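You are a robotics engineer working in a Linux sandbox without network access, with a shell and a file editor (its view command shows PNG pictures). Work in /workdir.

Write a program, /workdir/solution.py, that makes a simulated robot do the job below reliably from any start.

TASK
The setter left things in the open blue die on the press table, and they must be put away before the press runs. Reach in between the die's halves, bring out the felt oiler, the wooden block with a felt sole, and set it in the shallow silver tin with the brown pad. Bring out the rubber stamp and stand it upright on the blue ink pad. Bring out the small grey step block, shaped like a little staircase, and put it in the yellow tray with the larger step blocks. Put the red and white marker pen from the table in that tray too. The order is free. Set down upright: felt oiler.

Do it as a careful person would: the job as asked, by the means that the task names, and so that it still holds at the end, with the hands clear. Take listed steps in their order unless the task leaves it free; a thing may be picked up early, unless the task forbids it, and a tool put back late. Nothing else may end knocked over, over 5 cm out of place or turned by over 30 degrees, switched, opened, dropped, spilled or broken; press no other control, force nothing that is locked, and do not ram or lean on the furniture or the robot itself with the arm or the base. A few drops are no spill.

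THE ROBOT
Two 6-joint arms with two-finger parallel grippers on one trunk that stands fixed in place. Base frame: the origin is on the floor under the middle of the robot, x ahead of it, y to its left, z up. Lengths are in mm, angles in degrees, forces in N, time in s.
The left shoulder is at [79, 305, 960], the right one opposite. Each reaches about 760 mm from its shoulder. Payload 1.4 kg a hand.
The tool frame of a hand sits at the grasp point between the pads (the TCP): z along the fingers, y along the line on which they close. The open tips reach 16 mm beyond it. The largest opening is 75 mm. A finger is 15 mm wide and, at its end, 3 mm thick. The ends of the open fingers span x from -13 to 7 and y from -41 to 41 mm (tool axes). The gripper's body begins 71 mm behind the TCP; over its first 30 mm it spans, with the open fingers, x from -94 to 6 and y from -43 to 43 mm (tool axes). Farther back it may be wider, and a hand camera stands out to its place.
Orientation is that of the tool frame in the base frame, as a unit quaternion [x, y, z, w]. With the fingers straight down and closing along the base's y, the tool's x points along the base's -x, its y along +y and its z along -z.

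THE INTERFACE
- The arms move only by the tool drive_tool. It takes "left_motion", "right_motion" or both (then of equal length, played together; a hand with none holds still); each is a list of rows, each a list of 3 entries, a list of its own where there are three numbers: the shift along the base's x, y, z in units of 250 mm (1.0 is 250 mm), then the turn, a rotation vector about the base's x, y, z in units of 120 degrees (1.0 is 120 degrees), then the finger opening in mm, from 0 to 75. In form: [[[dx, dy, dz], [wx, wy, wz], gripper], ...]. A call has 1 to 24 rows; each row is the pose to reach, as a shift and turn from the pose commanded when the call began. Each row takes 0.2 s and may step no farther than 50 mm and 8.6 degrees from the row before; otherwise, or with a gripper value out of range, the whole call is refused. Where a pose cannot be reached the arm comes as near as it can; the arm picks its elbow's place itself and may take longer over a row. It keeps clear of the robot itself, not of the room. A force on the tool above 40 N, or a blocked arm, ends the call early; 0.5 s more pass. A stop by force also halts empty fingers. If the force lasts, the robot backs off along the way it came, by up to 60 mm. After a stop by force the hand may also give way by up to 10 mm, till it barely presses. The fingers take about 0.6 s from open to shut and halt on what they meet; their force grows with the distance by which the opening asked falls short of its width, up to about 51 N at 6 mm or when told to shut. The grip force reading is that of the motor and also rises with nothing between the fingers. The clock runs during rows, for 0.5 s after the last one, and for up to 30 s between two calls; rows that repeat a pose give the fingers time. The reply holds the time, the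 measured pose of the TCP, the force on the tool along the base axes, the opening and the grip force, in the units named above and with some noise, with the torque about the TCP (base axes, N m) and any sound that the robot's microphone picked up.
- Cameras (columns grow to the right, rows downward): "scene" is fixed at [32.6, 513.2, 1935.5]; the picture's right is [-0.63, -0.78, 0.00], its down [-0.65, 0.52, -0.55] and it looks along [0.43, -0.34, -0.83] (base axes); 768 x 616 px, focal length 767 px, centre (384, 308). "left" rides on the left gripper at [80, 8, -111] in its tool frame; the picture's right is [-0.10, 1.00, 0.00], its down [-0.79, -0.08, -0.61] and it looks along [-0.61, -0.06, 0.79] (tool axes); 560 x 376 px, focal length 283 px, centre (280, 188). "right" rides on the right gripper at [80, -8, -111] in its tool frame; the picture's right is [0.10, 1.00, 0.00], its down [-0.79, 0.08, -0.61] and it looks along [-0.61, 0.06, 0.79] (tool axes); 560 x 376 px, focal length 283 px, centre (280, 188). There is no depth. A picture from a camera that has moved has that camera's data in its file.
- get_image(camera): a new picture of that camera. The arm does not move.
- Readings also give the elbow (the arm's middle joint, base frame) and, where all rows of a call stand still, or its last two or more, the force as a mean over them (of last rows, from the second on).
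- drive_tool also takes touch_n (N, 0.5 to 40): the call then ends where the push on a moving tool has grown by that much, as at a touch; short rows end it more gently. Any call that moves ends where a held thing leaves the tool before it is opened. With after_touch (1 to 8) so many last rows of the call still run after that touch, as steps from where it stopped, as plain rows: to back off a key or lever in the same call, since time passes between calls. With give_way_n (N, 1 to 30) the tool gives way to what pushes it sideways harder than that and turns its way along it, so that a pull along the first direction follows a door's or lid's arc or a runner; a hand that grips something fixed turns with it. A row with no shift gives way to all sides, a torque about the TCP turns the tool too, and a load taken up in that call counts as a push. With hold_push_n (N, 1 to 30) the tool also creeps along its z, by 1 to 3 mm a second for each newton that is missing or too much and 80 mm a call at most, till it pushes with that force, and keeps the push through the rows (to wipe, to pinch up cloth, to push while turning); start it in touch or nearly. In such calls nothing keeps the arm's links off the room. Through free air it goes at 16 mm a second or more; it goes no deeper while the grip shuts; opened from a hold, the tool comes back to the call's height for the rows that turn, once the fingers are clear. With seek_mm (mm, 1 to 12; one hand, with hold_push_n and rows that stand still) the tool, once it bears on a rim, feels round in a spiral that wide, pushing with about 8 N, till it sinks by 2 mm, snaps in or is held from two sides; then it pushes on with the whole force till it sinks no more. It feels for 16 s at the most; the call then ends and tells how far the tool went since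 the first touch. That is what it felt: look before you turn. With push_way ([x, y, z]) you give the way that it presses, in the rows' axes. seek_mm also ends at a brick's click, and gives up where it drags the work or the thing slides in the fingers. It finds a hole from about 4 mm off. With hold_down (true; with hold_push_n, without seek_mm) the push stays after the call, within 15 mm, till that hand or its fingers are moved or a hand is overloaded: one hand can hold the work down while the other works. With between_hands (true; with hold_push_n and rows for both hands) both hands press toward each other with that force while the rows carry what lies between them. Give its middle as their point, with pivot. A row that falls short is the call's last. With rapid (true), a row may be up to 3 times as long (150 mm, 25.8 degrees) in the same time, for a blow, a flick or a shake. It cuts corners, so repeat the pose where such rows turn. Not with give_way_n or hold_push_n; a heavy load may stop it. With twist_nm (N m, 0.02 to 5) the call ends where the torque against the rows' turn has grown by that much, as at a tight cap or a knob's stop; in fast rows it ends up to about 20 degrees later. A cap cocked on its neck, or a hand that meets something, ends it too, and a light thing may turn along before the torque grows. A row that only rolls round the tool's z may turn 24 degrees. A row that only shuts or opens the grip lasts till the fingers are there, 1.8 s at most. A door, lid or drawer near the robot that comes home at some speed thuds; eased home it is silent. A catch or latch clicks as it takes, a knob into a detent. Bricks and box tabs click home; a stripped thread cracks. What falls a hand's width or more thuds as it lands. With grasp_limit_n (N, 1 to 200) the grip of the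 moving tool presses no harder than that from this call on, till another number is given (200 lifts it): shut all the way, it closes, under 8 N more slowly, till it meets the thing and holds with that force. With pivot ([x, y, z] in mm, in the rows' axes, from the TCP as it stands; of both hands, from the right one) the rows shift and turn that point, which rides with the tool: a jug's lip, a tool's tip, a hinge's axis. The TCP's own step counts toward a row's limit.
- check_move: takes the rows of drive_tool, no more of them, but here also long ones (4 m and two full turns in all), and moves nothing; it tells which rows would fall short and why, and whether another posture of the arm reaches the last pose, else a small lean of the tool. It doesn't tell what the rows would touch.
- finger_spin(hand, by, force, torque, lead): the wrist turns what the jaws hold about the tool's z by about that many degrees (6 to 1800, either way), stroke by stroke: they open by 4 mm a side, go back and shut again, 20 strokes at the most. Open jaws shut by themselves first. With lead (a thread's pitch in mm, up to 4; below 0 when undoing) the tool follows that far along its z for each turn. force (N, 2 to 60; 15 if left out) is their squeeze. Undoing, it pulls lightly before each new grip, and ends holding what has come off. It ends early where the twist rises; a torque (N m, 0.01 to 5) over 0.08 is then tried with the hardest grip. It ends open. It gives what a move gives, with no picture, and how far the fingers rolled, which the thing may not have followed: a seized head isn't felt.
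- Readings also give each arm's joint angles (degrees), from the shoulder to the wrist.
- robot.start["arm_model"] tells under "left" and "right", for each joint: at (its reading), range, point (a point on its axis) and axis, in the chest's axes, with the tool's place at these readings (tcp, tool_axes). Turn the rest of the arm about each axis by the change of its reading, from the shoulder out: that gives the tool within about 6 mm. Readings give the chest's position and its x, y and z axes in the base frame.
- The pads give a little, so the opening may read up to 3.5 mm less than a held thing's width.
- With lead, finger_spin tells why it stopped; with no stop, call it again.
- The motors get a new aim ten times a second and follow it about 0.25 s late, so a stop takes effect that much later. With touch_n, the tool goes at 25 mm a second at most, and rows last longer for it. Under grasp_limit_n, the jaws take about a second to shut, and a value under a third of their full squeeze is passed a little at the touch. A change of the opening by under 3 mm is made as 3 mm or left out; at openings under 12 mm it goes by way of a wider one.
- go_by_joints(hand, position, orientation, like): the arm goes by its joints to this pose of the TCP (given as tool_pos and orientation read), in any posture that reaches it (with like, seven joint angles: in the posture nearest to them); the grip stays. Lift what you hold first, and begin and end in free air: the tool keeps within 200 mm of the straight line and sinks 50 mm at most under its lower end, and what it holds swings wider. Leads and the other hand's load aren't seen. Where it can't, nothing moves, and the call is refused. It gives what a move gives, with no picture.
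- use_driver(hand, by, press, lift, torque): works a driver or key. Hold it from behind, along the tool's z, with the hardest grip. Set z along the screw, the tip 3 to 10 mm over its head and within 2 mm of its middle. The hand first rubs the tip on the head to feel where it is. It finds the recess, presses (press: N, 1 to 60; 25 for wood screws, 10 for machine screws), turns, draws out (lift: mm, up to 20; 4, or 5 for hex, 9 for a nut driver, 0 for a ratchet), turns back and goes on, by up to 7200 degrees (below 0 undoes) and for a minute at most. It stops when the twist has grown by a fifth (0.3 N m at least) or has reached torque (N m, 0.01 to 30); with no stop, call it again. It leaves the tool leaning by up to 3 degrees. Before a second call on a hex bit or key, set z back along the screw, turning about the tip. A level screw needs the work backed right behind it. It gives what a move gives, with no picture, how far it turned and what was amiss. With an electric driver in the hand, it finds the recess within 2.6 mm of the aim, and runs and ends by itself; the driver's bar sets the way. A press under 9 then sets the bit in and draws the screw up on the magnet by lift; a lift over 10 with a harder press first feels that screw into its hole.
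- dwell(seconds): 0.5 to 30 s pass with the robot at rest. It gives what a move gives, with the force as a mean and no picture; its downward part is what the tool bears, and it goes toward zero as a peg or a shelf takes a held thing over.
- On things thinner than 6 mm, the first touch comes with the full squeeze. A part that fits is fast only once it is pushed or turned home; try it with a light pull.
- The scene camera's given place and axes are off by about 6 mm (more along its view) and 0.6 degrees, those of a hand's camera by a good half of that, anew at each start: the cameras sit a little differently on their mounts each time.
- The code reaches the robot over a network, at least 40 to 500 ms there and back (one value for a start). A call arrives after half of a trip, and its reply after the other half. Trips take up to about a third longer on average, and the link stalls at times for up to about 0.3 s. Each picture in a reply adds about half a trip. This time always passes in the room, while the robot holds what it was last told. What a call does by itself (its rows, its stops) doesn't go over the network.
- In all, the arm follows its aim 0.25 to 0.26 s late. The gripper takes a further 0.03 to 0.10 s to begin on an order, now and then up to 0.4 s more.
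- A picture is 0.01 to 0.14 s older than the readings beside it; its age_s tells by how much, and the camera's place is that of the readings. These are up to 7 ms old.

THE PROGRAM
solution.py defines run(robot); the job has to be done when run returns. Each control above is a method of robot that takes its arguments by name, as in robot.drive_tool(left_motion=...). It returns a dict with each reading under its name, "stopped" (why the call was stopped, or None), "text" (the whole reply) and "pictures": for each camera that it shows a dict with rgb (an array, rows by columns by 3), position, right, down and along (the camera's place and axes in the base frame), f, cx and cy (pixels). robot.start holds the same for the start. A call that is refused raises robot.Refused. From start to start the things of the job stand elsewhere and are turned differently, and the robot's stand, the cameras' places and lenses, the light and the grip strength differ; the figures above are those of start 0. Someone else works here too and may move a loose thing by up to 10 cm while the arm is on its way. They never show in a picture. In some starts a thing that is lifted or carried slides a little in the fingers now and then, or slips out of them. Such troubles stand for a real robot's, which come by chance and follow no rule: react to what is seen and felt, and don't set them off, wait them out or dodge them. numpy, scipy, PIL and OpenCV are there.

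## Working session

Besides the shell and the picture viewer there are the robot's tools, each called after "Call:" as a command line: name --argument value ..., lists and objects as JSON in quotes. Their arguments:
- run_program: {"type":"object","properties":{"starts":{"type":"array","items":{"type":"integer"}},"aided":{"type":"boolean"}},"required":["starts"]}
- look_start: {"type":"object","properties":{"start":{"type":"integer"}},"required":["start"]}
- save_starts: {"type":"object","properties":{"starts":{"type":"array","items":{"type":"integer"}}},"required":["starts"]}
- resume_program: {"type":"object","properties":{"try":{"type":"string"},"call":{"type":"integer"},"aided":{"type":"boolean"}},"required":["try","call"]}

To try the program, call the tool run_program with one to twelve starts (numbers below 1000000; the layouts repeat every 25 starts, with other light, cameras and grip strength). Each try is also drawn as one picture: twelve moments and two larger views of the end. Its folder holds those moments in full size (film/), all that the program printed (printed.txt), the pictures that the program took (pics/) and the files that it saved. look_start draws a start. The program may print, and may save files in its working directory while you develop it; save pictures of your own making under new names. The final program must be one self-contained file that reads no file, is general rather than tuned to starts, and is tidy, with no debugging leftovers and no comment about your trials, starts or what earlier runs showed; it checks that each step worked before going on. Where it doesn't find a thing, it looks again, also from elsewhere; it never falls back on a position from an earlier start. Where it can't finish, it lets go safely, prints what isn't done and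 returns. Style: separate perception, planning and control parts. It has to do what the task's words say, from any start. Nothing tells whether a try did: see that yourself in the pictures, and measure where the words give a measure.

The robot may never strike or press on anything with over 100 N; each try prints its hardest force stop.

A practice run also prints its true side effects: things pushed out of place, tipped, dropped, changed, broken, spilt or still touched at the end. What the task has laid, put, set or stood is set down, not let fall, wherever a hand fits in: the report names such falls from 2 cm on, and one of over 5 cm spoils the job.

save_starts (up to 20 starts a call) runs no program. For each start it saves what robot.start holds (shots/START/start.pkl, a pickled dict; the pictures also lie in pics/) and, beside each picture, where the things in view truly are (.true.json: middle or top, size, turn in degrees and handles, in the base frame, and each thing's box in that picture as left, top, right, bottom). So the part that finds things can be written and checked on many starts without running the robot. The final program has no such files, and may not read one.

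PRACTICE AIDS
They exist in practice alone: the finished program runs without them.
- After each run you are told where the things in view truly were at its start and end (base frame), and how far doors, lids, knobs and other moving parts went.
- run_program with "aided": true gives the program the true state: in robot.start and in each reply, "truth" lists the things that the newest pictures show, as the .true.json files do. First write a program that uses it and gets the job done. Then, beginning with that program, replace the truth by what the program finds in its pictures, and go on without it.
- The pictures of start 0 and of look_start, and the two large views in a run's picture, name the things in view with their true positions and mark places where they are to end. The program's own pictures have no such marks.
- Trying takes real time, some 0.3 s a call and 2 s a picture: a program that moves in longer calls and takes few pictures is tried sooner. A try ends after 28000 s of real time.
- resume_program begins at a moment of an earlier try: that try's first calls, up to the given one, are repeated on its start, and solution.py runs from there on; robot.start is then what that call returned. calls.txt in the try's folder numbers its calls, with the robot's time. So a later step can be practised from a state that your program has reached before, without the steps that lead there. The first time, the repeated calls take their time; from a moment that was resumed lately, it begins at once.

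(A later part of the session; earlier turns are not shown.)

```bash
cd /workdir; cat src/45_search.py src/60_control.py
```

```text
# ----------------------------------------------------------------------------
# Perception: finding things in one picture
# ----------------------------------------------------------------------------

# the qualities from which a match counts and needs no second look; the credit of an expected one
GOOD, SURE, EXPECTED = 0.62, 0.76, 0.06
GRAZING = 0.12
WOOD_AND_FELT_HUES = (66, 75)


class Match(namedtuple("Match", "quality pose share rise", defaults=[0.0])):
    """How well a thing fits at a pose, how much of it is in view, and how much higher it seems."""

    @property
    def good(self):
        return (self.quality > GOOD and self.share > 0.3) or (self.quality > 0.88 and self.share > 0.15)

    @property
    def worth(self):
        return self.quality * self.share ** 0.25


NO_MATCH = Match(0.0, None, 0.0)


def best_of(*results):
    return max(results, key=lambda result: result.worth, default=NO_MATCH)


def over(points, body):
    """Which points lie within the outline that a box-shaped body has from above."""
    return (np.abs(body.pose.inward(points)) < body.shape.corners.max(0))[..., :2].all(-1)


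def within(points, tray):
    """Which points are inside the tray, below its rim."""
    return over(points, tray) & (points[..., 2] < tray.corners[:, 2].max())


def find_press(picture):
    """The press in a scene picture, or None; the picture's camera is corrected by it."""
    given, trials = picture.camera, []
    for x, y in grid(range(480, 760, 90), range(-450, 451, 90)):
        guess = Guess.around(Pose([x, y, TABLE_HEIGHT]), [35, 35, 0, 0, 0, 2])
        outline = Outline.of_shape(picture, PRESS, guess, most=250)
        if len(outline) > 80:
            trials.append((Fit(picture, Guess(given), [outline]).coarse(BLURS[:1], 400), guess.pose))
    results = []
    for _, pose in sorted(trials, key=lambda trial: -trial[0])[:4]:
        picture.camera = given
        camera = Guess.around(given, [4, 4, 6, 0.45, 0.45, 0.45], given.R)
        guess = Guess.around(pose, [15, 15, 0, 0, 0, 1])
        Fit(picture, camera, [Outline.of_shape(picture, PRESS, guess)]).coarse()
        outline = Outline.of_shape(picture, PRESS, guess, most=900)
        Fit(picture, camera, [outline]).fine()
        results.append((outline.quality(picture), guess.pose, camera.pose))
    quality, pose, picture.camera = max(results, key=lambda result: result[0], default=(0, None, given))
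    return Body(PRESS, pose) if quality > 0.45 else None


def level_places(bodies, spacing=12.0):
    """Points on the free, level tops of the bodies, as far into the press as a hand can reach."""
    places = []
    for body in bodies:
        for solid in body.shape.solids:
            low, high = solid.low, np.minimum(solid.high, (200, np.inf, np.inf))
            if (high - low)[:2].min() > 48 and body.pose.R[2, 2] > 0.95:
                places.append(body.pose.outward(grid(
                    *[np.arange(low[k] + spacing / 2, high[k], spacing) for k in (0, 1)], [high[2]])))
    places = np.vstack(places)
    places = places[(places[:, 2] > TABLE_HEIGHT - 1) & (places[:, 2] < TABLE_HEIGHT + DIE_HEIGHT + 5)]
    for body in bodies:
        places = places[body.distance(places + 8 * UP) > 4]
    return places


def steepness(picture, places):
    """The sine of the angle by which the camera looks down on the places."""
    return unit(picture.camera.p - places)[..., 2]


def sight_spreads(picture, place, spread):
    """Level axes along and across the line of sight, and how loosely a picture fixes each."""
    return (about_z(heading(place - picture.camera.p)),
            spread / np.array([max(steepness(picture, place), 0.4), 1.0]))


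def likely_places(picture, kind, rest, places, screens, count):
    """The places that show a patch of the kind's key paint; the first ones are a little preferred."""
    key = kind.solids[0]
    raised = places + rest.outward([kind.middle, key.middle])[:, 2].max() * UP
    seen = picture.sees(raised, screens) & (steepness(picture, places) > (0 if kind.key else GRAZING))
    places, raised, chosen = places[seen], raised[seen], []
    pixels, ring = picture.project(raised)[:, None], about_z(np.arange(0, 360, 45))[:, :2, 0]
    radii = picture.f / picture.depth(raised)[:, None, None] * key.radius
    inner, outer = (picture.read(LAYERS.index(kind.key or "busy"), pixels + share * radii * ring, 3.0).mean(1)
                    for share in (0.3, 1.5))
    scores = inner - 0.6 * outer + np.linspace(0 if kind.key else 0.4, 0, len(places))
    while len(chosen) < count and len(scores) and scores.max() > 0.08:
        chosen.append(places[scores.argmax()])
        axes, reach = sight_spreads(picture, chosen[-1], 0.6 * key.radius)
        distances = np.linalg.norm(((places - chosen[-1]) @ axes)[:, :2] / reach, axis=1)
        scores *= np.where(distances < 5, 0.8 if kind.key else 1, 1) * (distances > 1)
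    return chosen


def blurs_for(picture, kind, pose):
    """The blurs that suit the size at which the thing appears."""
    size = kind.radius * picture.f / max(picture.depth(pose.p), 30)
    return BLURS if size > 55 else BLURS[1:]


def fitted(picture, kind, guess, screens, widely=True):
    """Move the guess onto the thing in the picture; gives its outline there."""
    camera = Guess(picture.camera)
    outline = Outline.of_shape(picture, kind, guess, screens, most=150)
    if len(outline) >= 12:
        fit = Fit(picture, camera, [outline])
        if widely:
            fit.coarse(blurs_for(picture, kind, guess.pose), 600)
        else:
            fit.fine((5, 4))
        outline = Outline.of_shape(picture, kind, guess, screens)
    if len(outline) >= 12:
        Fit(picture, camera, [outline]).fine((4, 3, 2))
    return outline


def match(picture, kind, pose, screens, spread=4.0):
    """Fit a thing that rests near the pose and at its height, behind the screens.

    On the tin, a thing of its pad's colour has to fit better.
    """
    axes, spreads = sight_spreads(picture, pose.p, spread)
    doubt = 0.14 * any(body.shape is TIN and kind.key == TIN.key and over(pose.p, body) for body in screens)
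    results = []
    for widely in (False, True):
        guess = Guess.around(pose, [*spreads, 1.5 + spread / 8, 0, 0, 3 + spread / 4], axes)
        outline, rise = fitted(picture, kind, guess, screens, widely), guess.value[2]
        results.append(Match(outline.quality(picture) - doubt, guess.pose.shifted(-rise * UP), outline.share, rise))
    near, far = results
    return far if far.worth > near.worth + 0.03 else near


def with_felt_side(picture, pose, screens):
    """The oiler's outline fits in four ways; gives the one that puts the felt where it is yellower."""
    ways = grid(*[np.linspace(-1, 1, 11)] * 3)
    ways = ways[(np.abs(ways) == 1).sum(1) == 1]
    points = pose.outward(OILER.middle + ways * (OILER.corners.max(0) - OILER.middle))
    facing = (unit(picture.camera.p - points) @ pose.R * np.trunc(ways)).sum(1).clip(0)
    weights = facing * picture.sees(points + 2 * UP, screens) * ~picture.at(picture.glare, points)
    _, across, along = picture.at(blurred(picture.tones, 1.0), points).T
    felt = 2 * ramp(np.degrees(np.arctan2(along, across)), *WOOD_AND_FELT_HUES) - 1
    poses = pose @ Pose(OILER.middle, turns(AHEAD, np.arange(0, 360, 90))) @ Pose(-OILER.middle)
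    in_felt = poses.inverse().outward(points)[..., 2] < OILER.solids[0].high[2]
    scores = np.where(in_felt, felt, -felt) @ weights / max(weights.sum(), 1)
    log("  felt", scores * 100)
    return poses[np.argmax(scores + (0.1, 0, 0, 0))]


def in_hand(picture, held, hand):
    """The match of a held thing, which may have slid between the fingers and swung about their line."""
    def doubt(pose):
        slide, swing = held.pose.inverse().apart(pose.inverse())
        return 0.12 * max(ramp(swing, 6, 18), ramp(slide, 8, 20))

    def refitted(poses):
        results = []
        for pose, widely in itertools.product(poses, (False, True)):
            guess = Guess.around(pose, [5, 2.5, 5, 2.5, 6, 2.5])
            outline = fitted(picture, kind, guess, [hand], widely)
            results.append(Match(outline.contrast(picture) - doubt(guess.pose), guess.pose, outline.share))
        return results

    kind, trials = held.shape.unpainted(), []
    near = best_of(*refitted([held.pose]))
    if near.quality > SURE and doubt(near.pose) < 0.03:
        return near
    for x, z, swing in grid(range(-24, 25, 12), range(-24, 25, 12), range(-72, 73, 18)):
        guess = Guess.around(Pose(R=turns(LEFT, swing)) @ held.pose.shifted((x, 0, z)), [5, 1.5, 5, 0, 7, 0])
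        if np.hypot(x, z) < 30 and Body(kind, guess.pose).distance(grid([0], [0], (0, 12))).min() < 4:
            outline = Outline.of_shape(picture, kind, guess, [hand], most=95)
            if len(outline) >= 12:
                trials.append((Fit(picture, Guess(picture.camera), [outline]).coarse(BLURS[1:], 200), guess.pose))
    trials.sort(key=lambda trial: -trial[0])
    far = best_of(*refitted([pose for _, pose in trials[:16]]), near)
    middle = far.pose.outward(kind.middle)
    swung = Pose(middle, turns(LEFT, [-24, -12, 12, 24])) @ far.pose.shifted(-middle)
    return best_of(far, *refitted(swung))


def overlaps(body, others, depth=5.0):
    """Whether a body reaches into any of the others."""
    points = np.vstack([body.corners, body.cores])
    return any(other.distance(points).min() < -depth or
               (other.shape is not PRESS and body.distance(other.cores).min() < -1) for other in others)


def first_fit(picture, kind, pose):
    """A quick fit of a thing that lies roughly at the pose, as (score, pose)."""
    axes, spreads = sight_spreads(picture, pose.p, max(8, kind.solids[0].radius / 4))
    guess = Guess.around(pose, [*spreads, 0, 0, 0, 7], axes)
    outline = Outline.of_shape(picture, kind, guess, most=95)
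    if len(outline) < 12:
        return 0.0, pose
    if kind.key:
        score = Fit(picture, Guess(picture.camera), [outline]).coarse(blurs_for(picture, kind, pose)[:2], 160)
        return score * outline.share ** 0.5, guess.pose
    steps = np.linspace(-1.5, 1.5, int(np.clip(14 * picture.f / picture.depth(pose.p), 6, 15)))
    shifts = grid(steps, steps) * spreads @ axes.T[:2]
    scores = outline.distinctness(picture, shifts)
    return scores.max() * outline.share ** 0.5, pose.shifted(shifts[scores.argmax()])


def judged(picture, kind, pose, screens):
    """The match of a thing at a place where it was not expected."""
    result = match(picture, kind, pose, screens)
    if result.share < (0.3 if kind.key else 0.5) or overlaps(Body(kind, result.pose), screens, 8):
        return NO_MATCH
    outline = Outline.of_shape(picture, kind, Guess(result.pose.shifted(result.rise * UP)), screens)
    if kind.key or len(outline) < 12:
        return result
    return result._replace(quality=result.quality + outline.distinctness(picture, np.zeros((1, 3)))[0] / 2 - 0.19)


def search(picture, kind, places, screens, rests, count):
    """The best fit of a thing at any of the places, lying in any of the given ways."""
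    trials, results = [], []
    for place in likely_places(picture, kind, rests[0][0], places, screens, count):
        for rest, period in rests:
            for yaw in range(0, period, 20 if kind.key else 12):
                pose = Pose(place, about_z(yaw)) @ rest
                pose = pose.shifted((place - pose.outward(kind.solids[0].middle)) * (1, 1, 0))
                trials.append(first_fit(picture, kind, pose))
    trials.sort(key=lambda trial: -trial[0])
    poses = (pose for score, pose in trials if score > 0 and not overlaps(Body(kind, pose), screens, 8))
    for count in (8 if kind.key else 24, 4, 2):
        results += [judged(picture, kind, pose, screens) for pose in itertools.islice(poses, count)]
        poses = [result.pose for result in sorted(results, key=lambda result: -result.worth) if result.share]
    return best_of(*results)

# ----------------------------------------------------------------------------
# Control: driving one arm and its fingers
# ----------------------------------------------------------------------------

class Setback(Exception):
    """A step did not work out."""


class Stopped(Setback):
    """The robot ended a move early."""


class Blocked(Setback):
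    """The tool came down on something before it was at its aim."""


class Hopeless(Setback):
    """A step failed in every way that there is to take it."""


class Arm:
    """One arm.

    error holds what the pictures tell of its joints' offsets and its shift; lag is the shift
    and the turn of the latest commands that the soft joints have not followed.
    """

    ROW_LENGTH, ROW_ANGLE, MOST_ROWS = 38.0, 6.8, 22

    def __init__(self, robot, side):
        self.robot, self.side, self.mirror = robot, side, 1 if side == "left" else -1
        chest = Pose(robot.start["chest position"], np.array(robot.start["chest axes"]).T)
        self.linkage = Linkage(robot.start["arm_model"][side], chest)
        self.error, self.covariance = np.zeros(9), np.diag([1.5] + [1.7] * 5 + [7, 7, 3]) ** 2
        self.mount = self.stated_mount = self.held = self.lost_at = None
        self.mount_quality, self.opening, self.parked = -1.0, FULL_OPENING, False
        self._note(robot.start)
        self.last_seen, self.lag = self.reading, np.zeros((2, 3))

    def _note(self, reply):
        self.reading = np.array(reply[f"{self.side}_joint angles"])[JOINTS]
        self.gap = float(np.clip(reply[f"{self.side}_finger_gap"], 0, FULL_OPENING))
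        self.force = np.array(reply[f"{self.side}_contact_force"])

    @property
    def joints(self):
        return self.reading + self.error[:6]

    @property
    def pose(self):
        return self.pose_at(self.joints)

    @property
    def bears(self):
        """Whether the tool is pushed up by more than the joints' friction accounts for."""
        return self.force[2] > (6.5 if self.held else 10)

    def pose_at(self, joints):
        return self.linkage.forward(joints).shifted(self.error[6:])

    def joints_for(self, poses):
        return self.linkage.inverse(poses.shifted(-self.error[6:]))

    def balls(self):
        """Balls that fill the hand and what it holds, in the tool frame."""
        if not self.held:
            return hand_balls(self.gap)
        skin = self.held.pose.outward(self.held.shape.skin[::2])
        return np.vstack([hand_balls(self.gap), np.c_[skin, np.full(len(skin), 3.0)]])

    def balls_at(self, joints, hand):
        middles, radii = self.linkage.balls(joints, hand)
        return middles + self.error[6:], radii

    def note_camera(self, stated):
        """Take the posture from a picture; gives how far the camera has crept since."""
        crept = np.linalg.norm((self.linkage.forward(self.reading) @ self.stated_mount).p - stated.p)
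        self.reading = self.linkage.inverse(stated @ self.stated_mount.inverse())
        return crept

    def camera_guess(self):
        """The camera's pose; it grows less sure as the arm moves between pictures."""
        doubt = 0.25 + 0.75 * ramp(np.abs(self.reading - self.last_seen).max(), 0, 60)
        self.covariance = self.covariance + np.diag(doubt * np.array([0.6] * 6 + [1.5] * 3)) ** 2
        self.last_seen, camera = self.reading, self.pose @ self.mount
        twists = np.vstack([self.linkage.twists(self.joints, camera.p - self.error[6:]), np.eye(3, 6)])
        return Guess(camera, twists, self.covariance)

    def correct(self, change, covariance):
        self.error, self.covariance = self.error + change, covariance

    def rest(self, seconds):
        self._note(self.robot.dwell(seconds=seconds))

    def _drive(self, shifts, spins, **options):
        """One call; tells whether it ran to its end, or else stopped at a touch."""
        rows = [[(shift / 250).tolist(), (spin / 120).tolist(), float(self.opening)]
                for shift, spin in zip(shifts, spins)]
        start = self.pose
        try:
            reply = self.robot.drive_tool(**{f"{self.side}_motion": rows}, **options)
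        except self.robot.Refused as refusal:
            raise Setback(f"the robot refused a move ({refusal})") from None
        self._note(reply)
        self.lag = (self.lag + (shifts[-1], spins[-1]) - start.offset(self.pose)) * (not reply["stopped"])
        record(self, reply, len(rows))
        touched = "touch_n" in options and "as was asked" in (reply["stopped"] or "")
        if self.held and reply["stopped"] and not touched:
            self.rest(1.0)
        if self.held and self.gap < 8:
            lost, self.held, self.lost_at = self.held.shape, None, self.pose.p
            raise Setback(f"the {lost.name} slipped out of the fingers")
        if reply["stopped"] and not touched:
            raise Stopped(f"the {self.side} arm was stopped ({reply['stopped']})")
        return not touched

    def follow(self, path, pace=1.0, **options):
        """Go along a path of joint angles, easing in and out of every call."""
        self.parked = False
        path = path - self.error[:6]
        poses = self.linkage.forward(path)
        steps = poses[:-1].inverse() @ poses[1:]
        lengths, angles = Pose().apart(steps)
        effort = np.r_[0, np.maximum(lengths / self.ROW_LENGTH, angles / self.ROW_ANGLE).cumsum()]
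        rows = max(2.0, effort[-1] * np.pi / 2 / pace + 1)
        calls = int(np.ceil(rows / self.MOST_ROWS))
        eased = (1 - np.cos(np.linspace(0, np.pi, int(np.ceil(rows / calls)) + 1))) / 2
        for call in range(calls):
            marks = effort[-1] * (call + np.r_[eased, 1, 1]) / calls
            poses = self.linkage.forward(np.transpose([np.interp(marks, effort, angle) for angle in path.T]))
            if not self._drive(*poses[0].offset(poses[1:]), **options):
                return False
        return True

    def slide(self, target, pace=0.6, **options):
        """Move the tool in a straight line."""
        start = self.pose
        shift, spin = start.offset(target)
        shares = np.linspace(0, 1, 9)
        path = self.joints_for(Pose(start.p + shares[:, None] * shift,
                                    np.array([turn(share * spin) for share in shares]) @ start.R))
        path = path[np.logical_and.accumulate(np.isfinite(path).all(1))]
        if len(path) < 2:
            raise Setback(f"the {self.side} arm cannot reach that far")
        return self.follow(path, pace, **options)

    def ease_off(self):
        """Take back the part of the command that the tool has not followed."""
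        rows = np.clip((np.linalg.norm(self.lag, axis=1) / (8, 2)).max(), 2, self.MOST_ROWS)
        shares = np.r_[np.linspace(0, 1, int(rows) + 1)[1:], 1][:, None]
        self._drive(shares * -self.lag[0], shares * -self.lag[1])

    def settle(self, target, within=2.5):
        """Go to the target and work off what the soft joints leave between it and the tool."""
        self.lag = np.zeros((2, 3))
        for _ in range(5):
            if max(self.pose.apart(target)) < within:
                break
            self.slide(target)
            if self.bears and self.pose.p[2] > target.p[2] + within:
                self.ease_off()
                raise Blocked(f"something is in the way of the {self.side} hand")
        log("  settled", *self.pose.offset(target))
        if self.pose.apart(target)[0] > within + 10:
            self.ease_off()
            raise Setback(f"the {self.side} arm does not get to its aim")

    def lift(self, height):
        """Raise the tool; under a load the joints give, so that it follows only after some steps."""
        start, aim = self.pose, raised(self.pose, height + 8)
        for _ in range(16):
            with contextlib.suppress(Stopped):
                self.slide(aim, pace=0.4)
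            if self.pose.p[2] > start.p[2] + height:
                return
            aim = self.pose.shifted(raised(start, 10).p - start.p)
        raise Setback(f"the {self.side} hand does not come up")

    def lower(self, target, beyond):
        """Lower the tool until it bears on something, at most so far beyond the target."""
        stalls, self.lag = 0, np.zeros((2, 3))
        for _ in range(10):
            height = self.pose.p[2]
            free = self.slide(target.shifted((min(height - target.p[2], 0) - 7) * UP), touch_n=14.0)
            above = self.pose.p[2] - target.p[2]
            log("  lower", round(above, 1), self.force)
            stalls = 0 if height - self.pose.p[2] > 2 else stalls + (1 if free and above > 3 else 3)
            if stalls >= 3 or above < -beyond or self.bears:
                break

    def set_fingers(self, opening, **options):
        self.opening = opening
        self._drive(np.zeros((3, 3)), np.zeros((3, 3)), **options)
```

```bash
cd /workdir; ls runs/023_start246; cut -c1-200 runs/023_start246/log.txt | head -230
```

```text
calls.txt
film
film.png
log.txt
pics
printed.txt
solution.py
views.pkl
[2 0s] mount left [-1.1 -2.5 -2.4  0.1 -0.   0. ] 0.8
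[3 7s]     d l 22 [ 103.2  546.3 1013.1] 5 F [1.8 2.2 1.9] gap 75.0 
[5 7s] mount right [-0.4 -0.9 -5.8  0.  -0.  -0. ] 0.78
[6 14s]     d r 22 [ 103.6 -545.6 1017.8] 5 F [ 0.3 -1.2  2. ] gap 75.0 
[8 14s]   miss yellow tray 0.0 0.0
[8 14s]   see yellow tray 0.94 1.0
[8 14s]   miss ink pad 0.0 0.0
[8 14s]   see ink pad 0.85 1.0
[8 14s]   miss oil tin 0.0 0.0
[8 14s]   see oil tin 0.98 1.0
[8 14s]   miss marker pen 0.0 0.0
[8 14s]   see marker pen 0.94 1.0
[8 14s]   miss felt oiler 0.0 0.0
[8 14s]   see felt oiler 0.92 1.0
[8 14s]   miss rubber stamp 0.0 0.0
[8 14s]   see rubber stamp 0.88 1.0
[8 14s]   large 0.75 1.0
[8 14s]   large 0.75 1.0
[8 14s]   large 0.66 0.83
[8 14s]   large 0.63 0.8
[8 14s]   large 0.0 0.0
[9 46s]     d r 17 [ 378.  -461.5 1093.6] 32 F [-2.4  0.6 -1.9] gap 75.0 
[10 50s]     d r 17 [ 562.2 -203.9 1188.7] 60 F [-3.5 -0.8 -2.3] gap 75.0 
[10 50s]   settled [3.1 1.2 2.4] [-0.6 -0.3  0.4]
[11 50s]   register 0.71 217 [-0.2 -0.9  0.3  0.4 -1.3 -0.6 -5.1 -4.9 -0.7]
[11 50s]   see felt oiler 0.85 1.0
[11 50s]   see rubber stamp 0.84 1.0
[11 50s]   miss small step block 0.0 0.0
[11 50s]   see small step block 0.69 1.0
[11 50s]   view right True err [-0.2 -0.9  0.3  0.5 -1.3 -0.6 -5.1 -5.  -0.7] [('oiler', [687.0, 37.0, 1133.0]), ('stamp', [685.0, -70.0, 1149.0]), ('block', [679.0, -184.0, 1127.0])]
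[12 67s]     d r 10 [ 556.4 -290.5 1187. ] 65 F [-4.2  1.6 -4.5] gap 75.0 
[12 67s]   settled [-1.7 -2.8 -2.1] [0.3 0.2 0.1]
[13 67s]   register 0.57 235 [-0.1 -0.  -0.  -0.2 -0.1  0.   0.5  0.   0. ]
[13 67s]   see felt oiler 0.85 0.98
[13 67s]   see rubber stamp 0.8 1.0
[13 67s]   see small step block 0.63 0.98
[13 67s]   view right True err [-0.1 -1.   0.3  0.2 -1.1 -0.6 -4.  -5.6 -0.8] [('oiler', [680.0, 30.0, 1133.0]), ('stamp', [690.0, -61.0, 1149.0]), ('block', [683.0, -181.0, 1127.0])]
[13 67s] PLAN small step block 0 right 41.1 [ 371.2 -279.8  920.8] [ 12.1  27.5  76.8 -11.4  96.    0.3] [ 2.7 18.2 93.3 61.5 90.4  3.5]
[14 74s]     d r 12 [ 561.1 -203.7 1185.9] 60 F [5.5 1.7 3.7] gap 70.0 
[14 74s]   settled [-3.6  0.4  6.4] [ 0.2 -1.  -0.9]
[16 74s]   register 0.73 271 [ 0.   0.   0.3  0.  -0.  -0.1  0.  -0.2 -0.4]
[16 74s]   see felt oiler 0.84 1.0
[16 74s]   see rubber stamp 0.85 1.0
[16 74s]   see small step block 0.7 1.0
[16 74s]   view right True err [-0.1 -1.   0.6  0.3 -1.2 -0.6 -4.  -5.9 -1.2] [('oiler', [689.0, 37.0, 1133.0]), ('stamp', [685.0, -70.0, 1149.0]), ('block', [680.0, -184.0, 1127.0])]
[17 77s]     d r 8 [ 614.1 -194.8 1164.9] 77 F [3.5 0.3 2.8] gap 70.0 
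[17 77s]   settled [-0.8 -1.9 -1.8] [-0.5  0.2  0. ]
[18 77s]   register 0.74 289 [ 0.  -0.2  0.8 -0.6  0.1 -0.1 -0.3  0.   0.4]
[18 77s]   see felt oiler 0.89 0.42
[18 77s]   see rubber stamp 0.89 1.0
[18 77s]   see small step block 0.81 1.0
[18 77s]   view right True err [-0.1 -1.5  1.9 -0.7 -1.  -0.7 -4.6 -5.8 -0.6] [('oiler', [682.0, 32.0, 1133.0]), ('stamp', [684.0, -71.0, 1149.0]), ('block', [680.0, -184.0, 1127.0])]
[19 80s]     d r 6 [ 634.5 -193.9 1162.8] 82 F [-0.1  0.3  1.2] gap 70.0 
[20 81s]     d r 4 [ 640.9 -192.8 1149.7] 82 F [-4.1 -1.4 -0.9] gap 70.0 
[20 81s]   settled [-0.1 -1.7  0.3] [ 0.2  0.4 -0.3]
[21 83s]     d r 6 [ 674.1 -194.8 1130.8] 86 F [-6.6 -0.4 -1.8] gap 70.0 
[22 84s]     d r 4 [ 675.1 -192.8 1136.1] 87 F [-2.3 -1.5  1. ] gap 70.0 
[23 86s]     d r 4 [ 675.2 -192.8 1134.7] 88 F [ 1.1 -0.2  1.6] gap 70.0 
[23 86s]   settled [-1.5  0.3 -0.7] [ 0.   0.5 -0. ]
[23 86s]   grip small step block tool [ 675.2 -192.8 1134.7] true None force [ 1.1 -0.2  1.6]
[24 87s]     d r 3 [ 674.9 -192.6 1133.9] 87 F [-0.5  0.9  1.5] gap 33.7 
[24 87s]   gap 33.7 34
[25 89s]     d r 6 [ 674.4 -191.9 1134.6] 88 F [ 5.4  1.2 -0.9] gap 33.7 
[26 91s]     d r 5 [ 670.9 -193.  1135.4] 87 F [ 6.9  1.2 -1.6] gap 33.7 
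[27 92s]     d r 5 [ 666.5 -193.2 1135.9] 86 F [-0.1 -1.  -3.7] gap 33.7 
[28 94s]     d r 5 [ 663.8 -193.  1137.3] 84 F [-0.5 -0.8 -5.5] gap 33.7 
[29 96s]     d r 5 [ 661.2 -192.5 1139.3] 83 F [-0.5 -0.1 -5. ] gap 33.7 
[30 97s]     d r 5 [ 659.3 -193.  1150.8] 83 F [ 0.2 -1.4 -5.1] gap 33.7 
[31 99s]     d r 7 [ 611.4 -197.1 1204.6] 83 F [ 0.4 -0.6 -1. ] gap 0.0 
[31 99s]   ! stopped in row 6 (right hand): the held thing left the tool; the commanded pose is now the measured one None []
[32 99s] SETBACK the small step block slipped out of the fingers
[33 102s]     d r 3 [ 611.8 -198.4 1202.8] 83 F [-1.6 -1.  -1.7] gap 30.0 
[34 103s]     d r 3 [ 611.8 -198.4 1202.8] 83 F [-1.6 -1.1 -0.9] gap 75.0 
[35 108s]     d r 19 [ 432.2 -506.2 1091.2] 48 F [ 1.9 -0.6  1.8] gap 75.0 
[36 112s]     d r 19 [ 103.6 -548.  1016.1] 5 F [ 1.3 -3.2  1.5] gap 75.0 
[37 112s]   see yellow tray 0.97 1.0
[37 112s]   see ink pad 0.91 1.0
[37 112s]   see oil tin 1.04 1.0
[37 112s]   see marker pen 0.99 1.0
[37 112s]   see felt oiler 0.97 1.0
[37 112s]   see rubber stamp 0.93 1.0
[38 112s]   spot [ 616.6 -194.3 1108.3] 0.69
[39 119s]     d r 16 [ 352.4 -453.3 1098. ] 29 F [-2.7 -0.7 -2.3] gap 75.0 
[40 123s]     d r 16 [ 524.  -210.9 1191.1] 55 F [-4.7 -1.9 -4.2] gap 75.0 
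[40 123s]   settled [ 2.9 -0.4  0.6] [-0.1 -0.1  0.1]
[41 123s]   register 0.69 243 [-0.1 -0.1  0.  -0.2 -0.1  0.2  0.1  0.5  1. ]
[41 123s]   see felt oiler 0.82 1.0
[41 123s]   see rubber stamp 0.8 0.89
[41 123s]   miss small step block 0.0 0.0
[41 123s]   see small step block 0.88 1.0
[41 123s]   view right True err [-0.2 -1.6  2.1 -0.9 -1.2 -0.6 -4.3 -5.2  1.6] [('oiler', [688.0, 33.0, 1133.0]), ('stamp', [687.0, -69.0, 1149.0]), ('block', [624.0, -182.0, 1125.0])]
[41 123s] PLAN small step block 0 right 33.0 [ 373.4 -279.5  920.8] [ 12.5  14.3  98.9 -23.2  93.6   0. ] [ 2.8 16.  96.7 57.3 90.6  3.2]
[42 134s]     d r 5 [ 503.9 -207.1 1181.5] 63 F [ 3.9 -0.5  1.8] gap 70.0 
[42 134s]   settled [-4.2 -2.8  2.8] [ 0.3 -0.5 -0.6]
[43 134s]   register 0.72 235 [ 0.   0.3 -0.5  0.1 -0.  -0.1 -0.7 -0.1  0.6]
[43 134s]   see felt oiler 0.87 1.0
[43 134s]   see rubber stamp 0.82 0.94
[43 134s]   see small step block 0.76 1.0
[43 134s]   view right True err [-0.1 -1.1  1.4 -0.7 -1.2 -0.8 -5.3 -5.3  2.5] [('oiler', [691.0, 37.0, 1133.0]), ('stamp', [688.0, -69.0, 1149.0]), ('block', [625.0, -181.0, 1125.0])]
[44 137s]     d r 7 [ 558.8 -198.5 1161.3] 79 F [3.  0.4 2.3] gap 70.0 
[44 137s]   settled [ 1.2 -1.8 -3. ] [-0.2  0.3 -0.2]
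[46 137s]   register 0.71 298 [ 0.2 -0.   0.3 -0.3  0.1  0.  -0.   0.3 -0.3]
[46 137s]   see felt oiler 0.88 1.0
[46 137s]   see rubber stamp 0.86 0.98
[46 137s]   see small step block 0.65 1.0
[46 137s]   view right True err [ 0.  -1.3  1.9 -0.8 -1.1 -0.8 -6.3 -5.1  3.1] [('oiler', [683.0, 32.0, 1133.0]), ('stamp', [682.0, -72.0, 1149.0]), ('block', [620.0, -184.0, 1125.0])]
[47 141s]     d r 6 [ 579.  -198.1 1156.4] 85 F [-0.5 -0.3  1.6] gap 70.0 
[48 142s]     d r 4 [ 582.4 -196.4 1148.5] 84 F [ 0.  -0.6  1.5] gap 70.0 
[48 142s]   settled [-1.   0.6 -1.9] [-0.1  0.4  0.2]
[49 144s]     d r 6 [ 614.  -189.5 1129. ] 89 F [-0.6  0.9  1.6] gap 70.0 
[50 145s]     d r 4 [ 615.1 -192.1 1132.3] 90 F [-0.7  0.3  0.8] gap 70.0 
[50 145s]   settled [-0.8 -0.6 -0. ] [-0.1  0.2  0. ]
[50 145s]   grip small step block tool [ 615.1 -192.1 1132.3] true None force [-0.7  0.3  0.8]
[51 147s]     d r 3 [ 615.2 -192.4 1132.3] 90 F [0.  0.  1.9] gap 33.7 
[51 147s]   gap 33.7 34
[52 149s]     d r 6 [ 614.3 -191.7 1133.3] 91 F [ 6.   1.5 -0.2] gap 33.7 
[53 150s]     d r 5 [ 611.1 -192.5 1133.8] 90 F [ 1.8  1.2 -2.9] gap 33.7 
[54 152s]     d r 5 [ 605.9 -193.9 1134.4] 88 F [ 0.9  0.5 -3.8] gap 33.7 
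[55 154s]     d r 5 [ 603.  -193.7 1135.7] 87 F [ 0.2  0.  -5.9] gap 33.7 
[56 155s]     d r 5 [ 601.  -194.2 1140.7] 86 F [ 0.6 -0.1 -4.9] gap 33.7 
[57 157s]     d r 5 [ 599.  -194.7 1151.3] 86 F [-1.  -0.6 -5.6] gap 33.7 
[58 159s]     d r 7 [ 553.9 -198.1 1167.1] 80 F [ 1.7  0.5 -3.6] gap 33.7 
[58 159s]   settled [ 1.5  0.2 -9. ] [0.6 0.9 0.4]
[58 159s]   placing 10 25.0 [ 373.4 -279.5  920.8] 0 [ 2.8 16.4 96.7 56.7 90.7  3.3]
[59 165s]     d r 15 [ 526.7 -228.7 1131.1] 64 F [-0.2 -0.1 -0.2] gap 0.0 
[59 165s]   ! stopped in row 8 (right hand): the held thing left the tool; the commanded pose is now the measured one None []
[60 165s] SETBACK the small step block slipped out of the fingers
[61 168s]     d r 3 [ 526.7 -228.4 1131.1] 64 F [ 0.5 -0.8 -0.1] gap 30.0 
[62 169s]     d r 3 [ 526.7 -228.4 1131.1] 64 F [0.4 0.5 0.2] gap 75.0 
[63 173s]     d r 17 [ 389.  -503.9 1048.5] 38 F [ 3.3 -0.3  0.4] gap 75.0 
[64 178s]     d r 17 [ 102.9 -549.9 1014.8] 5 F [ 2.1 -2.2  0.7] gap 75.0 
[65 178s]   see yellow tray 0.97 1.0
[65 178s]   see ink pad 0.9 1.0
[65 178s]   see oil tin 1.04 1.0
[65 178s]   see marker pen 0.99 1.0
[65 178s]   see felt oiler 0.98 1.0
[65 178s]   see rubber stamp 0.93 1.0
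[66 178s]   spot [ 655.2 -225.2 1110. ] 0.25
[66 178s]   spot [ 536.7 -242.4  900. ] 0.17
[67 184s]     d r 16 [ 372.6 -501.9 1106.4] 31 F [-3.2  0.6 -3.8] gap 75.0 
[68 188s]     d r 16 [ 504.7 -244.7 1211.9] 55 F [2.6 0.2 4.5] gap 75.0 
[68 188s]   settled [-1.  -1.7 -1.2] [-0.1 -0.2  0. ]
[69 188s]   register 0.71 242 [-0.3  0.  -0.1 -0.1 -0.1  0.1 -0.2  0.  -0.1]
[69 188s]   see felt oiler 0.8 1.0
[69 188s]   see rubber stamp 0.85 1.0
[69 188s]   miss small step block 0.0 0.0
[69 188s]   see small step block 0.74 1.0
[69 188s]   view right True err [-0.3 -1.2  1.8 -0.9 -1.4 -0.5 -6.7 -5.   2.8] [('oiler', [687.0, 34.0, 1133.0]), ('stamp', [685.0, -70.0, 1149.0]), ('block', [634.0, -277.0, 1116.0])]
[70 208s]     d r 10 [ 548.4 -324.1 1180.4] 60 F [0.1 0.6 2.8] gap 75.0 
[70 208s]   settled [ 3.8 -4.5 -4.2] [ 0.4  0.2 -0. ]
[71 208s]   register 0.61 240 [ 0.   0.  -0.  -0.  -0.1  0.   0.1 -0.1  0. ]
[71 208s]   see felt oiler 0.84 0.99
[71 208s]   see rubber stamp 0.84 0.95
[71 208s]   miss small step block 0.46 1.0
[71 208s]   see small step block 0.68 1.0
[71 208s]   view right True err [-0.3 -1.2  1.8 -1.  -1.4 -0.6 -6.5 -4.9  2.5] [('oiler', [680.0, 31.0, 1133.0]), ('stamp', [692.0, -60.0, 1149.0]), ('block', [672.0, -233.0, 1126.0])]
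[71 208s] SETBACK no grip brings the small step block to the yellow tray
[72 242s]     d r 17 [ 371.3 -550.5 1084.1] 34 F [ 1.3 -0.3  0.7] gap 75.0 
[73 246s]     d r 17 [ 107.4 -550.4 1011.8] 5 F [ 0.5 -2.1  0.8] gap 75.0 
[74 246s]   see yellow tray 0.97 1.0
[74 246s]   see ink pad 0.89 1.0
[74 246s]   see oil tin 1.04 1.0
[74 246s]   see marker pen 0.99 1.0
[74 246s]   see felt oiler 0.98 1.0
[74 246s]   see rubber stamp 0.94 1.0
[75 246s]   spot [ 667.2 -225.2 1110. ] 0.27
[75 246s]   spot [ 536.7 -242.4  900. ] 0.16
[76 253s]     d r 16 [ 363.2 -498.1 1106.8] 31 F [-2.1  0.4 -3.6] gap 75.0 
[77 257s]     d r 16 [ 482.3 -248.8 1219.3] 55 F [1.1 0.1 2.2] gap 75.0 
[77 257s]   settled [ 3.  -2.1  0. ] [-0.1 -0.   0.4]
[78 257s]   register 0.68 246 [ 0.  -0.1 -0.  -0.   0.  -0.1  0.2 -0.2 -0.2]
[78 257s]   see felt oiler 0.81 1.0
[78 257s]   see rubber stamp 0.82 1.0
[78 257s]   miss small step block 0.0 0.0
[78 257s]   see small step block 0.73 1.0
[78 257s]   view right True err [-0.3 -1.3  1.8 -1.  -1.4 -0.6 -6.3 -5.2  2.1] [('oiler', [686.0, 33.0, 1133.0]), ('stamp', [686.0, -70.0, 1149.0]), ('block', [638.0, -277.0, 1116.0])]
[79 276s]     d r 10 [ 529.1 -343.2 1187.4] 60 F [-4.5  2.7 -3.7] gap 75.0 
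[79 276s]   settled [ 0.8 -3.1 -5.3] [0.3 0.  0. ]
[80 276s]   register 0.64 245 [-0.1 -0.   0.   0.1 -0.1  0.1 -0.   0.   0.2]
[80 276s]   see felt oiler 0.82 0.98
[80 276s]   see rubber stamp 0.79 1.0
[80 276s]   miss small step block 0.36 1.0
[80 276s]   see small step block 0.53 1.0
[80 276s]   view right True err [-0.3 -1.3  1.8 -1.  -1.4 -0.6 -6.3 -5.3  2.4] [('oiler', [681.0, 32.0, 1133.0]), ('stamp', [693.0, -59.0, 1149.0])]
[81 310s]     d r 17 [ 357.6 -548.1 1086.3] 34 F [ 1.5 -1.4 -0.3] gap 75.0 
[82 314s]     d r 17 [ 109.  -549.1 1012.4] 5 F [ 1.3 -2.4  1. ] gap 75.0 
[83 319s]     d l 23 [376.9 311.1 966. ] 9 F [-2.6  0.4 -0.1] gap 75.0 
[84 325s]     d l 23 [ 486.5 -135.6 1008.4] 50 F [-2.9  3.2  0.1] gap 75.0 
[84 325s]   settled [ 0.1 -1.4 -4. ] [ 0.4  0.1 -0.5]
[85 325s]   register 0.85 158 [-0.6 -0.2  0.9  0.4 -0.4 -0.1 -6.6  8.5 -0.9]
[85 325s]   see yellow tray 1.01 0.74
[85 325s]   see ink pad 1.02 0.11
[85 325s]   miss small step block 0.0 0.0
[85 325s]   see small step block 0.66 0.83
[85 325s]   view left True err [-0.4 -0.   0.6  0.3 -0.3  0.7 -4.8  4.8 -0.6] [('tray', [397.0, -283.0, 938.0]), ('block', [521.0, -211.0, 917.0])]
[86 347s]     d l 11 [ 410.3 -136.1 1019.9] 45 F [ 3.6 -4.4  2.3] gap 75.0 
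[86 347s]   settled [-2.8  2.2 10.2] [-0.4 -0.3  0.7]
[87 347s]   register 0.75 282 [-0.   0.4 -0.5 -0.1 -0.1  0.2 -1.6 -4.   0.6]
[87 347s]   see yellow tray 0.94 0.65
[87 347s]   see ink pad 0.97 0.16
[87 347s]   see marker pen 0.97 0.37
[87 347s]   see rubber stamp 0.77 0.41
[87 347s]   see small step block 0.78 0.7
[87 347s]   view left True err [-0.4  0.4  0.1  0.1 -0.3  0.9 -6.4  0.5 -0. ] [('tray', [404.0, -306.0, 938.0]), ('pad', [398.0, -104.0, 907.0]), ('pen', [531.0, -6.0, 910.0]), ('stamp', [689.0, -75.0
[87 347s] SETBACK no grip brings the small step block to the yellow tray
[88 360s]     d l 22 [361.3 286.5 971.5] 18 F [ 2.9 -1.8  1.5] gap 75.0 
[89 365s]     d l 22 [ 100.2  545.7 1019.7] 5 F [ 0.7 -2.7 -2.1] gap 75.0 
[90 365s]   see yellow tray 0.95 1.0
[90 365s]   see ink pad 0.91 0.99
[90 365s]   see oil tin 1.04 1.0
[90 365s]   see marker pen 0.99 1.0
[90 365s]   see felt oiler 0.97 1.0
[90 365s]   see rubber stamp 0.93 1.0
[91 365s]   spot [ 667.2 -225.2 1110. ] 0.25
[91 365s]   spot [ 536.7 -230.4  900. ] 0.16
[92 371s]     d r 16 [ 362.3 -499.3 1109.6] 32 F [-3.4  1.3 -3. ] gap 75.0 
[93 375s]     d r 16 [ 481.7 -249.1 1221.5] 55 F [ 0.8 -1.   0.3] gap 75.0 
[93 375s]   settled [ 3.6 -1.8 -2.2] [-0.2 -0.2  0.9]
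[94 375s]   register 0.68 249 [ 0.  -0.   0.  -0.   0.  -0.1  0.1  0.  -0.1]
[94 375s]   see felt oiler 0.81 1.0
[94 375s]   see rubber stamp 0.81 1.0
[94 375s]   miss small step block 0.0 0.0
[94 375s]   see small step block 0.71 1.0
[94 375s]   view right True err [-0.3 -1.3  1.8 -1.  -1.4 -0.7 -6.1 -5.5  2.1] [('oiler', [687.0, 33.0, 1133.0]), ('stamp', [686.0, -70.0, 1149.0]), ('block', [637.0, -276.0, 1116.0])]
[95 394s]     d r 10 [ 554.5 -326.6 1178.9] 60 F [-4.9  2.2 -3.9] gap 75.0 
[95 394s]   settled [ 0.2 -1.3 -2.7] [0.5 0.3 0. ]
[96 394s]   register 0.63 243 [ 0.   0.1  0.   0.  -0.1  0.   0.  -0.  -0.1]
[96 394s]   see felt oiler 0.83 0.98
[96 394s]   see rubber stamp 0.83 0.98
[96 394s]   miss small step block 0.44 1.0
```

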